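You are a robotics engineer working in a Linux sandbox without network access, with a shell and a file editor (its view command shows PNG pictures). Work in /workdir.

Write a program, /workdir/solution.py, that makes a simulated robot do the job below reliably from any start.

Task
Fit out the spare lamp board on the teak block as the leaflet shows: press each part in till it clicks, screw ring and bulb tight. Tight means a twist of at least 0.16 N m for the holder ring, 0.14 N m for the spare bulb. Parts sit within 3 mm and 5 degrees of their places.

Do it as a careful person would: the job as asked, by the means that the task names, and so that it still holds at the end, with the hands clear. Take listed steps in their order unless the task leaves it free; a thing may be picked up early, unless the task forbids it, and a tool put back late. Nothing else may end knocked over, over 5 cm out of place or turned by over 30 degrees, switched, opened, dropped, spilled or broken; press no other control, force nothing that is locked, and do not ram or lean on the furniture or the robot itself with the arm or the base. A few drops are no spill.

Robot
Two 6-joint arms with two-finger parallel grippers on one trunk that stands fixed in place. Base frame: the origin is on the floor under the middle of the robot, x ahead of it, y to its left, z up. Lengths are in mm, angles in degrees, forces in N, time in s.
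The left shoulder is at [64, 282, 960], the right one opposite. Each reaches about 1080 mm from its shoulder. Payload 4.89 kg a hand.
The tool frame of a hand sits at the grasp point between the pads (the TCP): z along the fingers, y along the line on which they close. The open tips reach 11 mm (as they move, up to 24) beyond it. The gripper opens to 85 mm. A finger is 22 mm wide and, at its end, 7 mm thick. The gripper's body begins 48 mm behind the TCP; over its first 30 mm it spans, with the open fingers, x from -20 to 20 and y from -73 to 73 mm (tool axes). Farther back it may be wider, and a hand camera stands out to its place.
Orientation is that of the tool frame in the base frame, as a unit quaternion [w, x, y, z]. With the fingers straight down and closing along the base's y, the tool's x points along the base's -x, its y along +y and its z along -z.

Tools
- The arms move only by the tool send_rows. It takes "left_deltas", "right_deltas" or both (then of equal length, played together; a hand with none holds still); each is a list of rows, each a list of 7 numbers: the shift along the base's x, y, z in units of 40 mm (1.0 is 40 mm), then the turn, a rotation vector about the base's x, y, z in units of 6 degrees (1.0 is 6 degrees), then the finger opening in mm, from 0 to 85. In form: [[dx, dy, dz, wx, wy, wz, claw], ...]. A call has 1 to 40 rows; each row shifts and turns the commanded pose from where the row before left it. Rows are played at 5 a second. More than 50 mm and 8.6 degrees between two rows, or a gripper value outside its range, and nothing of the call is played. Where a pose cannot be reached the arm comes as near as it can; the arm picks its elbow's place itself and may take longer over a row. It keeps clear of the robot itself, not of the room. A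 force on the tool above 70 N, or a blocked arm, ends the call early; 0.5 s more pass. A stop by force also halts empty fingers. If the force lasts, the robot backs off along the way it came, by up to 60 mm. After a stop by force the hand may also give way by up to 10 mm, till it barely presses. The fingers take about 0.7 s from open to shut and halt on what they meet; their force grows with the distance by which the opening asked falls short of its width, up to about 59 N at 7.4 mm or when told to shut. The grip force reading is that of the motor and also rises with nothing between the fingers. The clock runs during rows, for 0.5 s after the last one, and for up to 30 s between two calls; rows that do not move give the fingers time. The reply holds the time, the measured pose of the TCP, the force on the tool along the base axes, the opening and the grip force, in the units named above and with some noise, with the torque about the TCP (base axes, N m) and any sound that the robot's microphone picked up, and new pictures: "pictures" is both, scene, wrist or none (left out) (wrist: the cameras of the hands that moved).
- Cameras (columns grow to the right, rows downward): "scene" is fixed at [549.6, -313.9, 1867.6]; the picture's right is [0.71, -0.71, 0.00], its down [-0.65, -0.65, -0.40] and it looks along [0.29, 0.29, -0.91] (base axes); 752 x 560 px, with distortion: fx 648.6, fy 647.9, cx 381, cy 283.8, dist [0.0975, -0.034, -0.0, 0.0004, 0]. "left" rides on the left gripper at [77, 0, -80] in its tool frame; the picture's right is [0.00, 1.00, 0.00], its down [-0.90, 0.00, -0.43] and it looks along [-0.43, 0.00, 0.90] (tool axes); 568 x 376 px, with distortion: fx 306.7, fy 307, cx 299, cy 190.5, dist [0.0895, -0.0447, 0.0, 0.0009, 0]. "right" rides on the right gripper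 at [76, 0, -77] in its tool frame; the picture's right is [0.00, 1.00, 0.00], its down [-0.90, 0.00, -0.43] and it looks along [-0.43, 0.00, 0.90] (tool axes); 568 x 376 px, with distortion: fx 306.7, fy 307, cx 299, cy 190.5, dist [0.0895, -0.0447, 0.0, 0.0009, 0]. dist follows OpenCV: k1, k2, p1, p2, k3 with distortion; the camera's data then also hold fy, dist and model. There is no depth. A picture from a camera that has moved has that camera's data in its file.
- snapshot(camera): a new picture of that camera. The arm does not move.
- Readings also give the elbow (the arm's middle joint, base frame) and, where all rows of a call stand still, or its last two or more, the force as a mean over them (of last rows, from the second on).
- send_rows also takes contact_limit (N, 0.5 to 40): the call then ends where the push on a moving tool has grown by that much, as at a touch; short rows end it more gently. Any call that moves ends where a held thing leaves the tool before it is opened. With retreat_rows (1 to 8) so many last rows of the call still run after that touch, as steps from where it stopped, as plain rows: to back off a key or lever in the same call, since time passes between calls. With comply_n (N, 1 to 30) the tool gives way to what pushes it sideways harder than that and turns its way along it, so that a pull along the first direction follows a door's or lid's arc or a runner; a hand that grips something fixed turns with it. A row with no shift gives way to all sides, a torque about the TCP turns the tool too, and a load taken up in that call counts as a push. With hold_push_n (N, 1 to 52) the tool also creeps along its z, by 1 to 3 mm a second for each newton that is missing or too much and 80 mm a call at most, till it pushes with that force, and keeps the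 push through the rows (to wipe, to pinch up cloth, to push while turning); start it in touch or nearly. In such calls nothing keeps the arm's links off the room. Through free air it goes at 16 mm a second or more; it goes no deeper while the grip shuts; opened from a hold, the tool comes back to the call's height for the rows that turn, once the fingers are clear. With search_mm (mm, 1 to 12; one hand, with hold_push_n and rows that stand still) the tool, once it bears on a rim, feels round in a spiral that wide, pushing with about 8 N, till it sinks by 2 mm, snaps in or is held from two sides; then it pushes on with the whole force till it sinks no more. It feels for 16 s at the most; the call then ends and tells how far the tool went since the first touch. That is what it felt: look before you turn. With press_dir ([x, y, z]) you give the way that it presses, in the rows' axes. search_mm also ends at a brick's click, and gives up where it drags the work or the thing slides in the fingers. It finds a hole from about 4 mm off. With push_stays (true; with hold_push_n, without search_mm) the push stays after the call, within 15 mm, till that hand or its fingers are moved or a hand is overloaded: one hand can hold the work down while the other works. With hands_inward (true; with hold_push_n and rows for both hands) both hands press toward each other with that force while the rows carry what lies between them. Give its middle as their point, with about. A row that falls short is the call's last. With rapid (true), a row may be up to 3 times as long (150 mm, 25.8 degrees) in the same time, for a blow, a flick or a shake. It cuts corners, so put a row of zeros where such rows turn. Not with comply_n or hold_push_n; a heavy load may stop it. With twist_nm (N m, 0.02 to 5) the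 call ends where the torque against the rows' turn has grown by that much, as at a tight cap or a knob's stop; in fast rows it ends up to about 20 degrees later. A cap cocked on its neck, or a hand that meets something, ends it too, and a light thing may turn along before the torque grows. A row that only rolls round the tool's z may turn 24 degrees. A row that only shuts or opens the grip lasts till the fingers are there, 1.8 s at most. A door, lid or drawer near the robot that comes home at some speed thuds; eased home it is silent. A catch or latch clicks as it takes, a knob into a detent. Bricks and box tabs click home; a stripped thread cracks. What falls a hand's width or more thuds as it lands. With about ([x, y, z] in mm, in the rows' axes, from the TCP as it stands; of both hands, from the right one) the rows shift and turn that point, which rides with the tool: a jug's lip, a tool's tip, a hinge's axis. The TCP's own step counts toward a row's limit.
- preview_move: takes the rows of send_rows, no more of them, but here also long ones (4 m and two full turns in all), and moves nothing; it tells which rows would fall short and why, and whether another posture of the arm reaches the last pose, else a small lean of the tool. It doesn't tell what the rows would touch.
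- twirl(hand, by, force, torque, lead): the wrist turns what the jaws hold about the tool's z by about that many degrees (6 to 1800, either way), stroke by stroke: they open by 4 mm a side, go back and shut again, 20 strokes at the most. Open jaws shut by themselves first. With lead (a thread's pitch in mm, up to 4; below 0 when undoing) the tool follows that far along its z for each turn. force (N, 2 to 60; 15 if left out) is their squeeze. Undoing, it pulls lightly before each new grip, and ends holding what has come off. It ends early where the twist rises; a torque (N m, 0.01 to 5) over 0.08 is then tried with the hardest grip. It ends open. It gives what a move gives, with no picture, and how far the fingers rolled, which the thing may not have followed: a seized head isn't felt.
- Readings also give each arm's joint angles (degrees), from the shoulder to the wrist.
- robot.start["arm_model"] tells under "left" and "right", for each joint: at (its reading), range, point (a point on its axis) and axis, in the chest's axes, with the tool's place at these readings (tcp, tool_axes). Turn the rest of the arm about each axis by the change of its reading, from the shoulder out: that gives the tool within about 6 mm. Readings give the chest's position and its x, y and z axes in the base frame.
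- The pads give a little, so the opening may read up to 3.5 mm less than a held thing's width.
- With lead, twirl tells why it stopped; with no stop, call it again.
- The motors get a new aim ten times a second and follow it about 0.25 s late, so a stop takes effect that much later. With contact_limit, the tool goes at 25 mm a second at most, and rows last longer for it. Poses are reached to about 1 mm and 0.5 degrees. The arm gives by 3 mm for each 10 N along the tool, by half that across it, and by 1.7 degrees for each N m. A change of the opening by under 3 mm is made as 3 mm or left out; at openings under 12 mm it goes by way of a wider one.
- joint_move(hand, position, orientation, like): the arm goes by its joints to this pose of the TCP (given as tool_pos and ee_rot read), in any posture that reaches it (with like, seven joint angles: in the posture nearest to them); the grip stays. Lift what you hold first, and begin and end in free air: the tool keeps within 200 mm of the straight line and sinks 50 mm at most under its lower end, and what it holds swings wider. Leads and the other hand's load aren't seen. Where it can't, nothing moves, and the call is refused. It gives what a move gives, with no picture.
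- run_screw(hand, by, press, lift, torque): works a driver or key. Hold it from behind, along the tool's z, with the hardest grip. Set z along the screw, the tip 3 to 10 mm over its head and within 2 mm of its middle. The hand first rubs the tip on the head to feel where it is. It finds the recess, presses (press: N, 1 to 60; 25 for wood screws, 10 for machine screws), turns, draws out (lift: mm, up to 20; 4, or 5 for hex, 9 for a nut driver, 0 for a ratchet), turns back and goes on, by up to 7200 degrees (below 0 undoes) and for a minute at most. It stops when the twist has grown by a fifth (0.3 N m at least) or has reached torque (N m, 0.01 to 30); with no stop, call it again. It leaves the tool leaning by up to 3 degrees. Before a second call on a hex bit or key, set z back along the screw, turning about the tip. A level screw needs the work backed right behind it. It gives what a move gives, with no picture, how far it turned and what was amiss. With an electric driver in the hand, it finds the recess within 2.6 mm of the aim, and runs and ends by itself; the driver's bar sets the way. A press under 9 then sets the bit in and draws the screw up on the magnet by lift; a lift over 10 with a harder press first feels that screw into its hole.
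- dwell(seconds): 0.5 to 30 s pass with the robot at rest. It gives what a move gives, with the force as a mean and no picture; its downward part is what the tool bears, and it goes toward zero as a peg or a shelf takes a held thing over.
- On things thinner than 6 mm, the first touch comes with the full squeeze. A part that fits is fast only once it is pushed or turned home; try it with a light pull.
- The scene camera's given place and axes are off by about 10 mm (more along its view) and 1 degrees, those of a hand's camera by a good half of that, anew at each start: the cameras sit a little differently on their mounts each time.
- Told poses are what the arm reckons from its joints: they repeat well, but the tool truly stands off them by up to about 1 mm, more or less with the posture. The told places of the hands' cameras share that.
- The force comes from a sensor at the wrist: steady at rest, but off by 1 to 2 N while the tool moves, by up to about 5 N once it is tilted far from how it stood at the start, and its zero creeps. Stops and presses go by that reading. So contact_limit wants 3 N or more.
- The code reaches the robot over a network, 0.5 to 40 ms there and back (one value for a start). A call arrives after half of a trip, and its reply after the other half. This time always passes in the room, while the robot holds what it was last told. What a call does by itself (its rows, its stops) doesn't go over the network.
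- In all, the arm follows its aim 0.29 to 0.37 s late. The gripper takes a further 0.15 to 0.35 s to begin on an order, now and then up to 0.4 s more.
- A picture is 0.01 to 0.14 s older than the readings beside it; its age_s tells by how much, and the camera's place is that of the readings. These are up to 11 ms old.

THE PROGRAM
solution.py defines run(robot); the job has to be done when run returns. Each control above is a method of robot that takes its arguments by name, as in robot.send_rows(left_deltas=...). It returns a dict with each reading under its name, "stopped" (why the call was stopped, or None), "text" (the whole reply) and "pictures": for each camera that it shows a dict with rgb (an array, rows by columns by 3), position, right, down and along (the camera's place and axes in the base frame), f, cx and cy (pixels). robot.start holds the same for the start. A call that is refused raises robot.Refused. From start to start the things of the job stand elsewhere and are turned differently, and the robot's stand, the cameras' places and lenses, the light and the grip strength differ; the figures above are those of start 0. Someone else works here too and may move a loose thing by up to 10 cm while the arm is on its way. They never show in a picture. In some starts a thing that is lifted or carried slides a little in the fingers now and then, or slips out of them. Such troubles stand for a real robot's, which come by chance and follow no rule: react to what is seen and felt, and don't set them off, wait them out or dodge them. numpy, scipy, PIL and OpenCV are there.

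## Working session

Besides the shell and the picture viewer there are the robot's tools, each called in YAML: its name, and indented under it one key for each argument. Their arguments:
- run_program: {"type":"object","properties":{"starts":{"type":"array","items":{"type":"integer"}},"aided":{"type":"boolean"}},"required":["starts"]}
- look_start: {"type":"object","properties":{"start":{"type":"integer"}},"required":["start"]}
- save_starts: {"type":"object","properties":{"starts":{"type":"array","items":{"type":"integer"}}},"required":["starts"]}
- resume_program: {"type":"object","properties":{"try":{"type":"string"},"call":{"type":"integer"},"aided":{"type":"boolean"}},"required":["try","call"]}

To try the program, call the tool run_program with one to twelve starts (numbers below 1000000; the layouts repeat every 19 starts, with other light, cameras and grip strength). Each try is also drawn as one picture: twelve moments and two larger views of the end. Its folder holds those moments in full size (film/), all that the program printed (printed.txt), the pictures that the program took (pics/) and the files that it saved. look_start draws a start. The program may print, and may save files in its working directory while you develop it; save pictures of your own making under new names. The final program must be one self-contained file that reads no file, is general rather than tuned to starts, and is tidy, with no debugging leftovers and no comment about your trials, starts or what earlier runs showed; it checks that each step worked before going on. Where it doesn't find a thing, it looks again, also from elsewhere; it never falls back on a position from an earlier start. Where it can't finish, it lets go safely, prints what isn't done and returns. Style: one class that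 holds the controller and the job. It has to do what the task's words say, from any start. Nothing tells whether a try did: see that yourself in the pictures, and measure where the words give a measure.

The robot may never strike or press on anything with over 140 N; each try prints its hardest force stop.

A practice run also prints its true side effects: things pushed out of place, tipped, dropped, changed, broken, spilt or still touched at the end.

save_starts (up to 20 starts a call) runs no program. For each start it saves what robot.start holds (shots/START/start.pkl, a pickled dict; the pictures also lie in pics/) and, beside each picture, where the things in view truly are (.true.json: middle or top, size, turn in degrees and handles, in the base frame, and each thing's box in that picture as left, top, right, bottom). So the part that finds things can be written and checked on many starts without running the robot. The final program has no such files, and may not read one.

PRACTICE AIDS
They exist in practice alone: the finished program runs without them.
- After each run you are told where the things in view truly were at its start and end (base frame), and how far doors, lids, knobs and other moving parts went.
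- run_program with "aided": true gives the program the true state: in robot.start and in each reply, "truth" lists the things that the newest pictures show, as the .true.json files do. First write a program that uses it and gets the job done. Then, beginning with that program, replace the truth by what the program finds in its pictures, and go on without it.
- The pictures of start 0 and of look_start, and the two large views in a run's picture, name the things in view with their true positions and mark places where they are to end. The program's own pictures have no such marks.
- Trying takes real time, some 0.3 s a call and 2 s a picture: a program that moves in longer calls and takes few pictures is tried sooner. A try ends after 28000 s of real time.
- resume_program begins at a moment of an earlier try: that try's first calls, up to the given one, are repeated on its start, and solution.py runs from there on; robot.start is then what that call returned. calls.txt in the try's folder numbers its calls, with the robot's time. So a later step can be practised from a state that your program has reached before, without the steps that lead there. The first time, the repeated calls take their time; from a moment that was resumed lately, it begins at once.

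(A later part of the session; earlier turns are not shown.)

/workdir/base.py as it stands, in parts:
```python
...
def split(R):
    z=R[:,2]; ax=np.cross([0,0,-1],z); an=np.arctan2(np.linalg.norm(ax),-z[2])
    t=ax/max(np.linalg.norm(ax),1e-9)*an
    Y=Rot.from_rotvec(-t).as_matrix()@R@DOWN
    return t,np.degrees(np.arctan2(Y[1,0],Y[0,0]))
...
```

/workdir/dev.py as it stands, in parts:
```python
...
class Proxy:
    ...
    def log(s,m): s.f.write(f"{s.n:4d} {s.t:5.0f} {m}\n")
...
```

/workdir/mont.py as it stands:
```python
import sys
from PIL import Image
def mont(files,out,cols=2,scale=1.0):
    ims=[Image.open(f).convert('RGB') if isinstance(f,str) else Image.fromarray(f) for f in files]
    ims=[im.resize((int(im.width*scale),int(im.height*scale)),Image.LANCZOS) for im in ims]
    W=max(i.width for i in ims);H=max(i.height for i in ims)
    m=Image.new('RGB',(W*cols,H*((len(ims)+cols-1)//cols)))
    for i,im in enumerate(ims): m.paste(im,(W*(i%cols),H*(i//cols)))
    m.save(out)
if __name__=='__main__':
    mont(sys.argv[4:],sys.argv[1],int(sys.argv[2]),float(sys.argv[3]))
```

```bash
cd /workdir; cat > lg.py <<'E'
import sys,re
def short(l):
    l=re.sub(r'stopped in row (\d+) \(\w+ hand\): the force on the tool changed.*?(\[\'|$)',r'TOUCH\1 \2',l.rstrip('\n'))
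    l=l.replace("'press_dir': [0, 0, -1]",'').replace('send_rows ','').replace("'contact_limit'",'cl').replace("'hold_push_n'",'push').replace('the commanded pose is now the measured one','')
    return re.sub(r' +',' ',l)[:210]
run=sys.argv[1]; a=int(sys.argv[2]) if len(sys.argv)>2 else 0; b=int(sys.argv[3]) if len(sys.argv)>3 else 99999; pat=sys.argv[4] if len(sys.argv)>4 else '.'
for l in open(f'/workdir/runs/{run}/log.txt'):
    m=re.match(r' *(\d+) ',l)
    if (not m or a<=int(m.group(1))<=b) and re.search(pat,l): print(short(l))
E
cat > lg2.py <<'E'
import sys,re,subprocess
L=subprocess.run(['python','/workdir/lg.py',sys.argv[1]],capture_output=True,text=True).stdout.split('\n'); pressed=False
for l in L:
    if 'DONE' in l or 'FAILED' in l: pressed=False; print(l); continue
    if 'heard' in l and 'push' in l and not pressed and 'search' not in l: print(l); pressed=True
    if pressed or int((l.split() or [0])[0])<369: continue
    if re.search('advance|sits|cl: .*F|push: 25|push: 38|push: 52',l) and 'TOUCH' not in l and 'heard' not in l: continue
    if 'cl: ' in l and 'heard' not in l: continue
    print(l)
E
python lg2.py 011_start5 | head -150 | cut -c1-170
```

```text
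 77 203 {push: 38, } [606.1, 63.1, 830.4] F[-8.4, -6.6, 37.6] g31.7 ['heard: snap']
 151 368 DONE switch 298s cpu 42
 194 462 {push: 25, } [635.8, 35.1, 830.3] F[-7.8, 1.8, 24.8] g30.4 ['heard: snap']
 195 464 DONE switch 96s cpu 48
 243 573 {push: 25, } [666.6, 10.1, 830.4] F[-3.5, -3.6, 23.2] g32.6 ['heard: snap']
 244 574 DONE switch 110s cpu 56
 271 625 {push: 38, } [749.5, -65.2, 838.1] F[-8.4, -3.8, 37.2] g16.6 ['heard: snap']
 353 804 DONE socket 230s cpu 62
 370 849 pick gap 49.9 hover-correction [ 0.3 0. 0.2 -0. -0.5 -0. ]
 370 849 stop SEAT [702.8 -23.4 807.7] up[-0.0, 0.0, 1.0] t0hi depth 7.5
 372 853 load d[0.2 0. 0.2] r[-0. 0.4 0. ] scores [0.55, 0.06, 0.12, 0.06, 0.21, 0.08]
 372 853 block True found 0.52 d[ 0.2 -0.7 -1.1] r[-0.01, 0.02, -0.2]
 374 855 load d[0.1 0.1 0.1] r[-0. 0.2 0.1] scores [0.59, 0.06, 0.24, 0.12, 0.22, 0.18]
 374 855 block True found 0.50 d[ 0.2 -0.1 -0.5] r[-0.01, 0.02, 0.02]
 376 856 load d[0.1 0.1 0.1] r[-0. 0.1 0.1] scores [0.59, 0.05, 0.27, 0.11, 0.17, 0.17]
 376 856 block True found 0.49 d[ 0.2 0. -0.3] r[-0.01, 0.01, 0.04]
 378 859 feel short 0.0 off [-1.1 0.3 0.3]
 384 869 block True found 0.52 d[-0.3 0.2 0.1] r[-0.02, 0.01, 0.02]
 384 869 locate regulator left LOST
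 425 937 survey cpu21 tables [np.float64(757.2), np.float64(759.8)] block [708.5 22.9 777.1 0. 0.2 -42. ] fuse0.75 bulb0.68 carr0.61 ring0.54 hold0.50 lens0.50 cap0.49 ad
 466 1022 survey cpu22 tables [np.float64(757.2), np.float64(759.8)] block [708.5 23. 777.1 0. 0.2 -41.9] fuse0.73 bulb0.63 ring0.55 lens0.53 carr0.52 cap0.50 hold0.49 ad
 507 1107 survey cpu19 tables [np.float64(757.2), np.float64(759.8)] block [708.5 23. 777.2 0. 0.2 -41.9] fuse0.76 bulb0.65 carr0.57 ring0.53 lens0.53 cap0.53 hold0.51 ad
 548 1187 survey cpu21 tables [np.float64(757.2), np.float64(759.8)] block [708.5 23.1 777.3 0. 0.1 -41.9] fuse0.77 bulb0.57 ring0.57 carr0.56 cap0.52 adap0.47 lens0.46 h
 589 1272 survey cpu20 tables [np.float64(757.2), np.float64(759.8)] block [708.8 23.6 777.4 0. 0.1 -41.8] fuse0.76 carr0.61 bulb0.57 ring0.56 cap0.51 lens0.51 hold0.48 a
 630 1356 survey cpu20 tables [np.float64(757.2), np.float64(759.8)] block [708.6 23.1 777.5 0. 0.1 -41.9] fuse0.73 bulb0.59 carr0.57 ring0.56 cap0.53 lens0.51 adap0.44 h
 671 1439 survey cpu21 tables [np.float64(757.2), np.float64(759.8)] block [708.7 23.2 777.5 0. 0.1 -41.9] fuse0.79 bulb0.66 carr0.60 ring0.55 cap0.53 hold0.52 lens0.47 a
 712 1524 survey cpu20 tables [np.float64(757.2), np.float64(759.8)] block [708.5 23.2 777.6 0. 0.1 -41.9] fuse0.73 bulb0.59 carr0.56 ring0.55 cap0.50 lens0.50 hold0.48 a
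 753 1608 survey cpu18 tables [np.float64(757.2), np.float64(759.8)] block [708.5 23.1 777.6 0. 0.1 -42. ] fuse0.79 bulb0.68 carr0.58 ring0.52 lens0.52 hold0.51 cap0.51 a
 794 1690 survey cpu19 tables [np.float64(757.2), np.float64(759.8)] block [708.6 23.2 777.7 0. 0.1 -42. ] fuse0.77 bulb0.62 carr0.57 cap0.55 ring0.53 lens0.52 hold0.52 a
 835 1773 survey cpu20 tables [np.float64(757.2), np.float64(759.8)] block [708.6 23.3 777.7 0. 0.1 -41.8] fuse0.70 bulb0.62 carr0.58 ring0.54 hold0.51 cap0.50 lens0.50 a
 876 1858 survey cpu20 tables [np.float64(757.2), np.float64(759.8)] block [708.5 23.1 777.8 0. 0.1 -41.9] fuse0.71 bulb0.65 carr0.60 ring0.54 cap0.51 lens0.48 adap0.48 h
 917 1944 survey cpu20 tables [np.float64(757.2), np.float64(759.8)] block [708.7 23.3 777.9 0. 0.1 -41.9] fuse0.77 bulb0.62 ring0.54 hold0.52 cap0.50 carr0.50 lens0.47 a
 917 1944 FAILED regulator 1140s cpu 324
 921 1972 locate holder right [ 777.8 -252.6 791. ] up[-0.0, -0.0, 1.0] score 0.55 moved 0.4 0deg
 921 1972 plan right t0hi w36.0 open50.0 cost 0.0 stops 0 cpu2.7
 925 1982 feel short 0.0 off [-0.2 -0.2 0.4]
 928 1986 pick gap 35.8 hover-correction [-0.1 -0.2 -0. -0.2 -0. 0.6]
 928 1986 stop SEAT [760.2 28.2 806.8] up[-0.0, -0.0, 1.0] t0hi depth 11.0
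 930 1991 load d[-0.1 -0. -0.4] r[-0. -0.1 -0. ] scores [0.34, 0.05, 0.13, 0.07, 0.15, 0.1]
 930 1991 block True found 0.45 d[ 0.4 -0.2 0.8] r[-0.0, -0.01, -0.02]
 932 1992 load d[-0. -0. -0.7] r[-0. -0.3 -0. ] scores [0.37, 0.06, 0.13, 0.06, 0.18, 0.13]
 932 1992 block True found 0.43 d[0. 0.2 0. ] r[0.0, -0.0, 0.01]
 934 1995 feel short 1.4 off [-0.3 0.4 1.3]
 940 2005 block True found 0.49 d[-0.2 0.3 0.2] r[0.01, 0.02, 0.03]
 940 2005 locate holder right [760.6 28.4 808.2] up[0.0, -0.0, 1.0] score 0.55 moved 0.8 0deg
 942 2012 feel short 3.2 off [ 0.3 -0.1 3.1]
 943 2014 {push: 25, } [760.5, 28.7, 851.6] F[-6.6, -2.8, 25.9] g25.6 ['heard: snap']
1053 2240 FAILED holder 296s cpu 333
1058 2258 locate fuse base left [713.8 425. 782.8] up[-0.01, -0.0, 1.0] score 0.67 moved 1.1 4deg
1058 2258 plan left t1hi w28.0 open42.0 cost 0.2 stops 0 cpu0.7
1062 2265 feel short 0.0 off [ 0.2 0.1 -0.2]
1065 2270 pick gap 28.2 hover-correction [0.2 0.6 0.3 0.3 0. 0.1]
1065 2270 stop SEAT [696.8 85.2 800.9] up[0.0, 0.0, 1.0] t0hi depth 12.0
1067 2274 load d[-0.5 -0. -0. ] r[-0. 0.8 0. ] scores [0.79, 0.17, 0.11, 0.14, 0.28, 0.33]
1067 2274 block True found 0.34 d[ 0.1 -1.2 -0.7] r[-0.02, -0.01, -0.38]
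1069 2276 load d[-0.6 -0. 0. ] r[-0. 1.1 0. ] scores [0.78, 0.15, 0.1, 0.31, 0.29, 0.36]
1069 2276 block True found 0.30 d[ 0.2 0.1 -0.4] r[-0.02, -0.01, -0.06]
1071 2279 feel short 0.0 off [-0.2 -0.1 0.7]
1077 2290 block True found 0.35 d[ 0.2 0.7 -0.8] r[-0.01, 0.02, 0.18]
1077 2290 locate fuse base left [697.4 85.2 796.2] up[0.01, 0.0, 1.0] score 0.55 moved 4.5 1deg
1079 2298 feel short 4.2 off [-0.4 -0.3 4.2]
1080 2301 {push: 25, } [697.1, 84.6, 834.9] F[-8.1, 2.4, 23.9] g0.0 ['heard: snap']
1081 2302 DONE fuse base 62s cpu 335
1085 2309 locate lens left [683.7 192.6 777.9] up[0.48, -0.88, -0.0] score 0.43 moved 0.9 2deg
1085 2309 plan left t0hi w21.8 open35.8 cost 13.0 stops 117 cpu5.2
1089 2320 feel short 0.0 off [ 0.4 -0.1 -0.1]
1092 2325 pick gap 21.8 hover-correction [ 0.3 -0.1 0.1 1. 0.7 -2.4]
1092 2325 TROUBLE there is no place to set the lens down
1093 2328 feel short 125.0 off [ 0.2 -0.2 125. ]
1099 2337 locate lens left [686.9 192.8 778.2] up[0.86, -0.51, -0.01] score 0.47 moved 2.8 2deg
1099 2337 plan left t0hi w21.8 open35.8 cost 13.1 stops 117 cpu5.4
1103 2351 feel short 0.0 off [-0.7 -0. 0.3]
1106 2355 pick gap 21.8 hover-correction [-0. -0. 0.2 -0.5 1.4 -2.4]
1106 2355 TROUBLE there is no place to set the lens down
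1107 2358 feel short 125.3 off [ -0.4 -0.4 125.3]
1113 2368 locate lens left [686.2 192.2 778. ] up[0.6, -0.8, -0.0] score 0.43 moved 0.5 1deg
1113 2368 plan left t0hi w21.8 open35.8 cost 13.2 stops 117 cpu5.2
1117 2382 feel short 0.0 off [ 0.7 -0. -0.6]
1120 2386 pick gap 21.8 hover-correction [ 0.2 -0. 0.2 0.5 0.7 2. ]
1120 2386 TROUBLE there is no place to set the lens down
1121 2389 feel short 124.9 off [ 0.1 0.1 124.9]
1127 2399 locate lens left [686. 192.3 778.6] up[0.39, -0.92, -0.01] score 0.44 moved 0.7 2deg
1127 2399 plan left t0hi w21.8 open35.8 cost 13.4 stops 117 cpu5.3
1131 2412 feel short 0.0 off [ 0.2 -0. 0. ]
1134 2416 pick gap 21.8 hover-correction [ 0.2 0.5 0.6 -0. 1.2 2.2]
1134 2416 TROUBLE there is no place to set the lens down
1135 2419 feel short 124.7 off [ 0.5 -0.1 124.7]
1141 2428 locate lens left [685.3 192.5 777.8] up[-0.14, -0.99, -0.01] score 0.47 moved 1.1 1deg
1141 2428 plan left t1hi w21.8 open35.8 cost 13.2 stops 117 cpu5.8
1145 2442 feel short 0.0 off [ 0.1 0.5 -0.7]
1148 2447 pick gap 21.8 hover-correction [-0. -0.3 0.4 0.8 0.4 0. ]
1148 2447 TROUBLE there is no place to set the lens down
1149 2450 feel short 124.7 off [ 0.2 0. 124.7]
1155 2461 locate lens left [685.3 192.3 777.7] up[-0.68, -0.73, -0.0] score 0.45 moved 0.7 1deg
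1155 2461 plan left t0hi w21.8 open35.8 cost 13.5 stops 117 cpu5.6
1159 2476 feel short 0.0 off [-0.6 -0.2 -0.7]
1162 2480 pick gap 21.8 hover-correction [-0.1 0.1 0.2 0.1 -0.7 8.7]
1162 2480 TROUBLE there is no place to set the lens down
1163 2483 feel short 125.3 off [ 0.7 -0.2 125.3]
1169 2493 locate lens left [686.3 192.4 778.1] up[-0.75, -0.66, -0.02] score 0.45 moved 1.1 3deg
1169 2493 plan left t1hi w21.8 open35.8 cost 13.4 stops 117 cpu5.4
1173 2506 feel short 0.0 off [-0.8 0. -0.2]
1176 2511 pick gap 21.8 hover-correction [ 0.4 -0.4 0.3 1.1 0.7 -1.4]
1176 2511 TROUBLE there is no place to set the lens down
1177 2514 feel short 124.5 off [ 0. 0.1 124.5]
1183 2523 locate lens left [685.8 192.3 778. ] up[-0.97, -0.25, -0.01] score 0.50 moved 0.4 0deg
1183 2523 plan right t1hi w21.8 open35.8 cost 13.9 stops 117 cpu5.6
1189 2549 locate lens right [686.3 192.5 779.2] up[-0.88, -0.48, -0.0] score 0.47 moved 1.3 1deg
1189 2549 plan right t0hi w21.8 open35.8 cost 13.6 stops 117 cpu5.0
1193 2564 feel short 0.0 off [-0.1 0.1 0.2]
1196 2568 pick gap 22.1 hover-correction [-0.1 -0.3 -0. -1.7 -0.7 10.2]
1196 2568 TROUBLE there is no place to set the lens down
1197 2571 feel short 125.1 off [ 0.1 -0.1 125.1]
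1203 2581 locate lens right [685.9 192.5 779.6] up[-0.93, -0.36, -0.01] score 0.53 moved 0.4 0deg
1203 2581 plan right t0hi w21.8 open35.8 cost 13.0 stops 117 cpu5.0
1207 2594 feel short 0.0 off [ 0.4 -0.2 0.2]
1210 2599 pick gap 21.8 hover-correction [-0. -0.3 0.1 -0.8 -0.4 0.3]
1210 2599 TROUBLE there is no place to set the lens down
1211 2602 feel short 124.4 off [ 0.1 0. 124.4]
1217 2611 locate lens right [685.5 192.4 779.4] up[-0.99, -0.17, -0.02] score 0.50 moved 0.4 1deg
1217 2611 plan right t1hi w21.8 open35.8 cost 13.2 stops 117 cpu5.4
1221 2625 feel short 0.0 off [0.7 0.6 0.3]
1224 2630 pick gap 21.8 hover-correction [ 0. 0. 0.2 -0.4 -1.2 1.7]
1224 2630 stop hop [590. -90. 769.4] up[-1.0, -0.0, 0.0] t10hi
1226 2634 load d[0.2 0. 0.1] r[-0. -0.2 -0. ] scores [0.56, 0.04, 0.03, 0.03, 0.23, 0.24]
1228 2637 feel short 4.5 off [-0.2 -0.2 4.5]
1234 2646 locate lens right [589.2 -92.2 771.6] up[-1.0, -0.03, -0.04] score 0.41 moved 2.1 2deg
1234 2646 plan right t32lo w21.8 open35.8 cost 6.2 stops 117 cpu5.1
1238 2660 feel short 0.0 off [ 0.2 -0.9 0.1]
1241 2664 pick gap 21.1 hover-correction [-0. -0.1 0.2 -0.4 -1. -1.7]
1241 2664 stop SEAT [658. 120.4 804.6] up[-0.0, -0.0, 1.0] t60hi depth 7.0
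1243 2670 load d[0.1 0. 0.1] r[ 0. -0.4 0. ] scores [0.49, 0.15, 0.05, 0.09, 0.33, 0.26]
1243 2670 block True found 0.50 d[-0.3 0.3 0.9] r[-0.01, -0.02, 0.19]
1245 2671 load d[0.1 0. 0.1] r[ 0. -0.9 0. ] scores [0.55, 0.1, 0.07, 0.07, 0.33, 0.31]
1245 2671 block True found 0.48 d[0.1 0.1 0.6] r[0.01, -0.0, -0.02]
1247 2673 load d[0.1 0. 0. ] r[ 0. -1.3 0. ] scores [0.54, 0.1, 0.05, 0.08, 0.32, 0.3]
1247 2673 block True found 0.48 d[-0.2 -0. 0.1] r[0.01, -0.01, 0.02]
1249 2675 feel short 0.0 off [ 0.2 -0.3 0.2]
1255 2686 block True found 0.46 d[ 0.1 -0.1 -0.2] r[0.01, 0.0, -0.08]
1255 2686 locate lens right [657.6 120.6 801.2] up[0.02, 0.02, 1.0] score 0.46 moved 5.2 2deg
1257 2693 feel short 2.4 off [ 0.5 -0.2 2.3]
1258 2695 {push: 25, } [656.3, 126.8, 838.4] F[-3.5, -0.8, 24.3] g0.0 ['heard: snap']
1278 2735 FAILED lens 433s cpu 405
1283 2755 locate carrier left [743.9 353.2 777.9] up[1.0, 0.0, -0.0] score 0.59 moved 0.7 0deg
1283 2755 plan left t30lo w52.0 open66.0 cost 5.5 stops 216 cpu3.2
1287 2764 feel short 0.0 off [-0.1 0.3 -0.5]
1290 2769 pick gap 51.8 hover-correction [ 0.2 0. -0.1 0.1 -0.2 -0.1]
1290 2769 stop SEAT [697.3 85.7 820.3] up[0.0, 0.0, 1.0] t60hi depth 6.0
1292 2774 load d[-0.5 0. -0.2] r[0. 0.7 0. ] scores [0.71, 0.19, 0.29, 0.22, 0.44, 0.34]
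1292 2774 block True found 0.42 d[-0. -1. -1.] r[0.04, 0.03, 0.09]
```

```bash
cd /workdir; python lg.py 011_start5 1255 1262; python lg2.py 011_start5 | tail -n +151 | grep -v "load d\|block True" | cut -c1-200 | head -70
```

```text
1255 2686 block True found 0.46 d[ 0.1 -0.1 -0.2] r[0.01, 0.0, -0.08]
1255 2686 locate lens right [657.6 120.6 801.2] up[0.02, 0.02, 1.0] score 0.46 moved 5.2 2deg
1255 2686 sits True [ 0. 0. 2.2 1. -1.5 -0.3]
1257 2693 {cl: 4} [656.2, 126.7, 840.4] F[-0.4, 1.5, 0.1] g0.0 TOUCH4 
1257 2693 feel short 2.4 off [ 0.5 -0.2 2.3]
1258 2695 {push: 25, } [656.3, 126.8, 838.4] F[-3.5, -0.8, 24.3] g0.0 ['heard: snap']
1259 2697 TROUBLE the arm fell short of its goal
1260 2698 advance lens
1298 2780 feel short 6.8 off [-0.1 0.4 6.7]
1299 2790 {push: 10, 'search_mm': 4, } [688.4, 95.0, 830.7] F[-1.3, 2.5, 4.5] g51.8 stopped in row 3 (left hand): it sank and bears again, or is held from two sides; ['the left tool went since the fir
1305 2803 locate carrier left [699.2 85.2 816. ] up[-0.01, 0.01, 1.0] score 0.69 moved 0.6 1deg
1307 2809 feel short 3.9 off [ 0. -0.2 3.9]
1309 2812 DONE carrier 77s cpu 410
1313 2822 locate cap left [595.7 498.4 768.4] up[-0.04, -0.03, 1.0] score 0.56 moved 1.1 2deg
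1313 2822 plan left t3hi w24.6 open38.6 cost 1.5 stops 0 cpu0.6
1317 2831 feel short 0.0 off [-0.2 -0.2 0.5]
1320 2836 pick gap 25.0 hover-correction [ -0.1 -0.1 -0.1 -0.2 0.1 -27.2]
1320 2836 stop SEAT [706.1 -24.2 817.5] up[-0.0, -0.0, 1.0] t0hi depth 7.8
1326 2846 feel short 9.5 off [0.1 0.1 9.5]
1327 2854 {push: 10, 'search_mm': 4, } [703.9, -18.7, 837.8] F[-2.0, -1.5, 2.7] g25.0 stopped in row 3 (left hand): it sank and bears again, or is held from two sides; ['the left tool went since the f
1333 2866 locate cap left [705.5 -20.1 817.8] up[0.01, -0.02, 1.0] score 0.56 moved 1.4 1deg
1335 2874 feel short 5.0 off [-0.7 0.3 4.9]
1336 2876 {push: 25, } [705.9, -20.7, 850.0] F[-7.2, 1.0, 24.8] g0.0 ['heard: snap']
1337 2877 DONE cap 65s cpu 411
1342 2895 locate ring right [ 668.5 -349.1 777.8] up[0.0, -0.0, 1.0] score 0.66 moved 0.7 1deg
1342 2895 plan right t0hi w46.2 open60.2 cost 1.2 stops 0 cpu2.0
1346 2903 feel short 0.0 off [ 0.8 -0.3 -0.5]
1349 2907 pick gap 46.1 hover-correction [-0.1 -0.1 0.1 -0.1 -0.1 -0.8]
1349 2907 stop SEAT [762.7 31.7 818.3] up[0.0, 0.0, 1.0] t0hi depth 18.0
1355 2917 feel short 0.5 off [ 0.2 -0.3 0.3]
1361 2928 locate ring right [762.1 32.6 820. ] up[-0.01, -0.0, 1.0] score 0.57 moved 0.5 1deg
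1364 2934 feel short 0.0 off [-0.3 0.2 -0.3]
1365 2991 twirl {'hand': 'right', 'by': 900, 'force': 20, 'torque': 0.25, 'lead': 2} [762.8, 33.2, 833.6] F[0.3, 0.9, -1.0] g69.4 ['fingers rolled: 900.0', 'strokes: 6']
1366 3018 twirl {'hand': 'right', 'by': 900, 'force': 20, 'torque': 0.25, 'lead': 2} [762.7, 32.8, 833.4] F[0.4, 0.9, -0.3] g69.4 the twist at the wrist rose to the torque asked for ['fingers rolled: 
1371 3026 locate ring right [762.1 32.7 813.9] up[0.16, 0.07, 0.98] score 0.35 moved 6.1 11deg
1371 3026 DONE ring 149s cpu 414
1375 3037 locate adaptor right [ 588. -294.8 783. ] up[-0.01, 1.0, 0.0] score 0.53 moved 0.6 0deg
1375 3037 plan right t30lo w38.0 open52.0 cost 5.1 stops 0 cpu0.8
1379 3044 feel short 0.0 off [-0.2 0.2 0.1]
1382 3049 pick gap 38.1 hover-correction [ 0.1 -0.3 -0.1 0.4 0.8 -0.6]
1382 3049 stop SEAT [752.5 -61.8 822.9] up[0.0, 0.0, 1.0] t60hi depth 14.2
1388 3061 feel short 6.9 off [ 0. -0. 6.9]
1394 3073 locate adaptor right [752.5 -61.3 830.7] up[0.01, -0.0, 1.0] score 0.67 moved 1.0 1deg
1396 3079 feel short 9.5 off [0.3 0.2 9.5]
1397 3082 {push: 25, } [753.3, -62.1, 868.0] F[-5.4, -1.1, 24.6] g0.0 ['heard: snap']
1509 3337 FAILED adaptor 310s cpu 424
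1514 3356 locate bulb right [ 756.6 -341.5 818.9] up[-0.03, 0.01, 1.0] score 0.47 moved 0.6 2deg
1514 3356 plan right t2hi w54.4 open68.4 cost 0.0 stops 0 cpu1.0
1518 3364 feel short 0.0 off [ 0.3 -0.1 -0.2]
1521 3368 pick gap 53.8 hover-correction [ 0. 0. 0.1 -0. 0.2 0. ]
1521 3368 stop SEAT [762.1 32.5 870.3] up[-0.0, 0.0, 1.0] t0hi depth 9.0
1527 3378 feel short 0.0 off [-0.7 0.3 0.6]
1533 3388 locate bulb right [762.2 32.1 870.2] up[0.0, -0.0, 1.0] score 0.56 moved 0.8 0deg
1536 3395 feel short 0.0 off [-0.1 -0.2 0.5]
1537 3461 twirl {'hand': 'right', 'by': 900, 'force': 20, 'torque': 0.25, 'lead': 3.6} [762.1, 32.3, 894.3] F[0.0, 1.3, -0.3] g66.6 ['fingers rolled: 900.0', 'strokes: 7']
1538 3490 twirl {'hand': 'right', 'by': 900, 'force': 20, 'torque': 0.25, 'lead': 3.6} [763.3, 30.7, 894.0] F[-0.3, 1.2, -0.3] g66.6 the twist at the wrist rose to the torque asked for ['fingers rolle
1543 3498 block False found 0.07 d[0. 0. 0.] r[0.0, 0.0, 0.0]
1543 3498 locate bulb right [761.9 30.6 859.2] up[-0.03, -0.01, 1.0] score 0.54 moved 11.1 2deg
1543 3498 DONE bulb 161s cpu 427
```

```bash
cd /workdir; ls runs/011_start5/o | awk -F. '$1>=376 && $1<=386' ; python mont.py v/a.png 2 0.7 runs/011_start5/o/0376.jpg runs/011_start5/o/0382.jpg runs/011_start5/o/0384.jpg runs/011_start5/o/0064.jpg
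```

```text
0376.jpg
0382.jpg
0384.jpg
```

View /workdir/v/a.png

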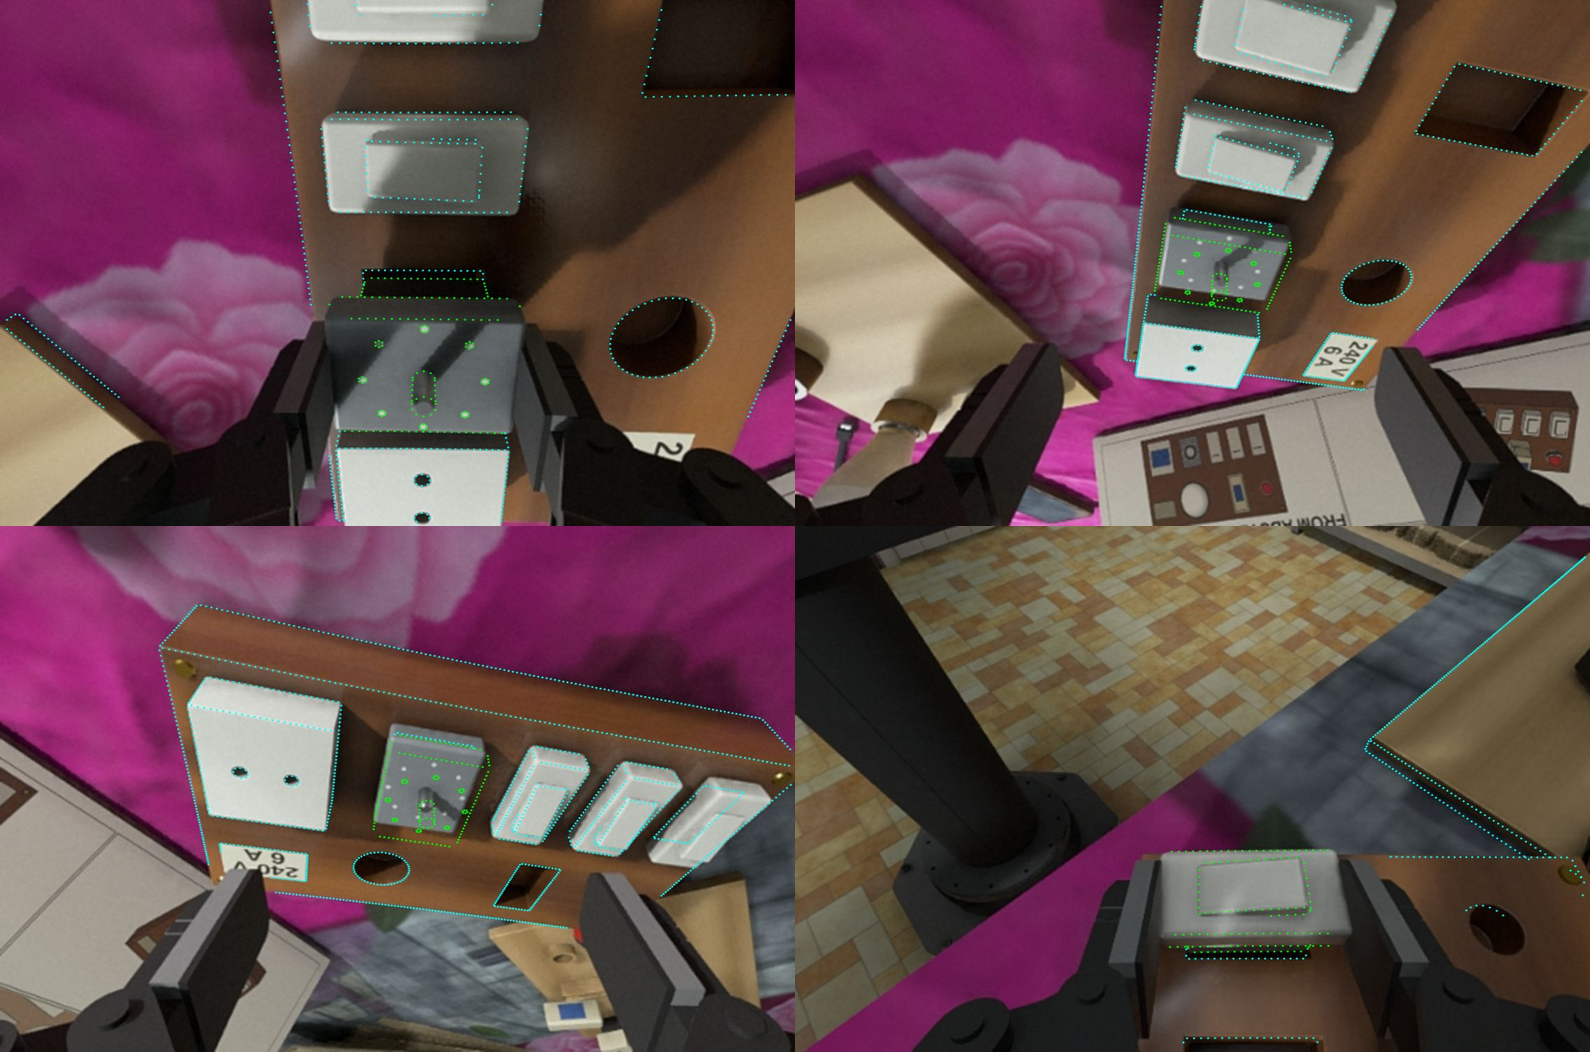

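```bash
cd /workdir; ls; wc -l src/*.py dev.py; ls runs | tail -20; free -m; df -h . | tail -1
```

```text
P.json
__pycache__
base.py
build.sh
cal.pkl
cal003.pkl
col.npy
crops.py
dev.py
found.pkl
init.pkl
lg.py
lg2.py
lib.py
models.py
mont.py
old_height.py
pics
runs
shots
solution.py
src
start0
t_cal.py
t_col.py
t_dbg.py
t_dims.py
t_fail.py
t_find.py
t_find2.py
t_find3.py
t_h.py
t_init.py
t_ortho.py
t_plan.py
t_refit.py
t_sw.py
v
xp.py
  103 src/a_geom.py
  150 src/b_cam.py
  182 src/c_shapes.py
   40 src/d_parts.py
  100 src/e_fit.py
  152 src/f_find.py
  116 src/g_judge.py
   79 src/h_height.py
  155 src/i_arm.py
  169 src/j_plan.py
   33 src/k_seats.py
  520 src/l_job.py
   91 dev.py
 1890 total
003_start10
003_start3
003_start6
004_start0
004_start1
004_start11
004_start12
004_start15
004_start2
004_start7
004_start8
005_start5
006_start5
007_start14
007_start16
008_start5
009_start5
010_start5
011_start0
011_start5
               total        used        free      shared  buff/cache   available
Mem:            3984         322        3635          13         254        3661
Swap:              0           0           0
/dev/vda        252G  2.6G   79G   4% /
```

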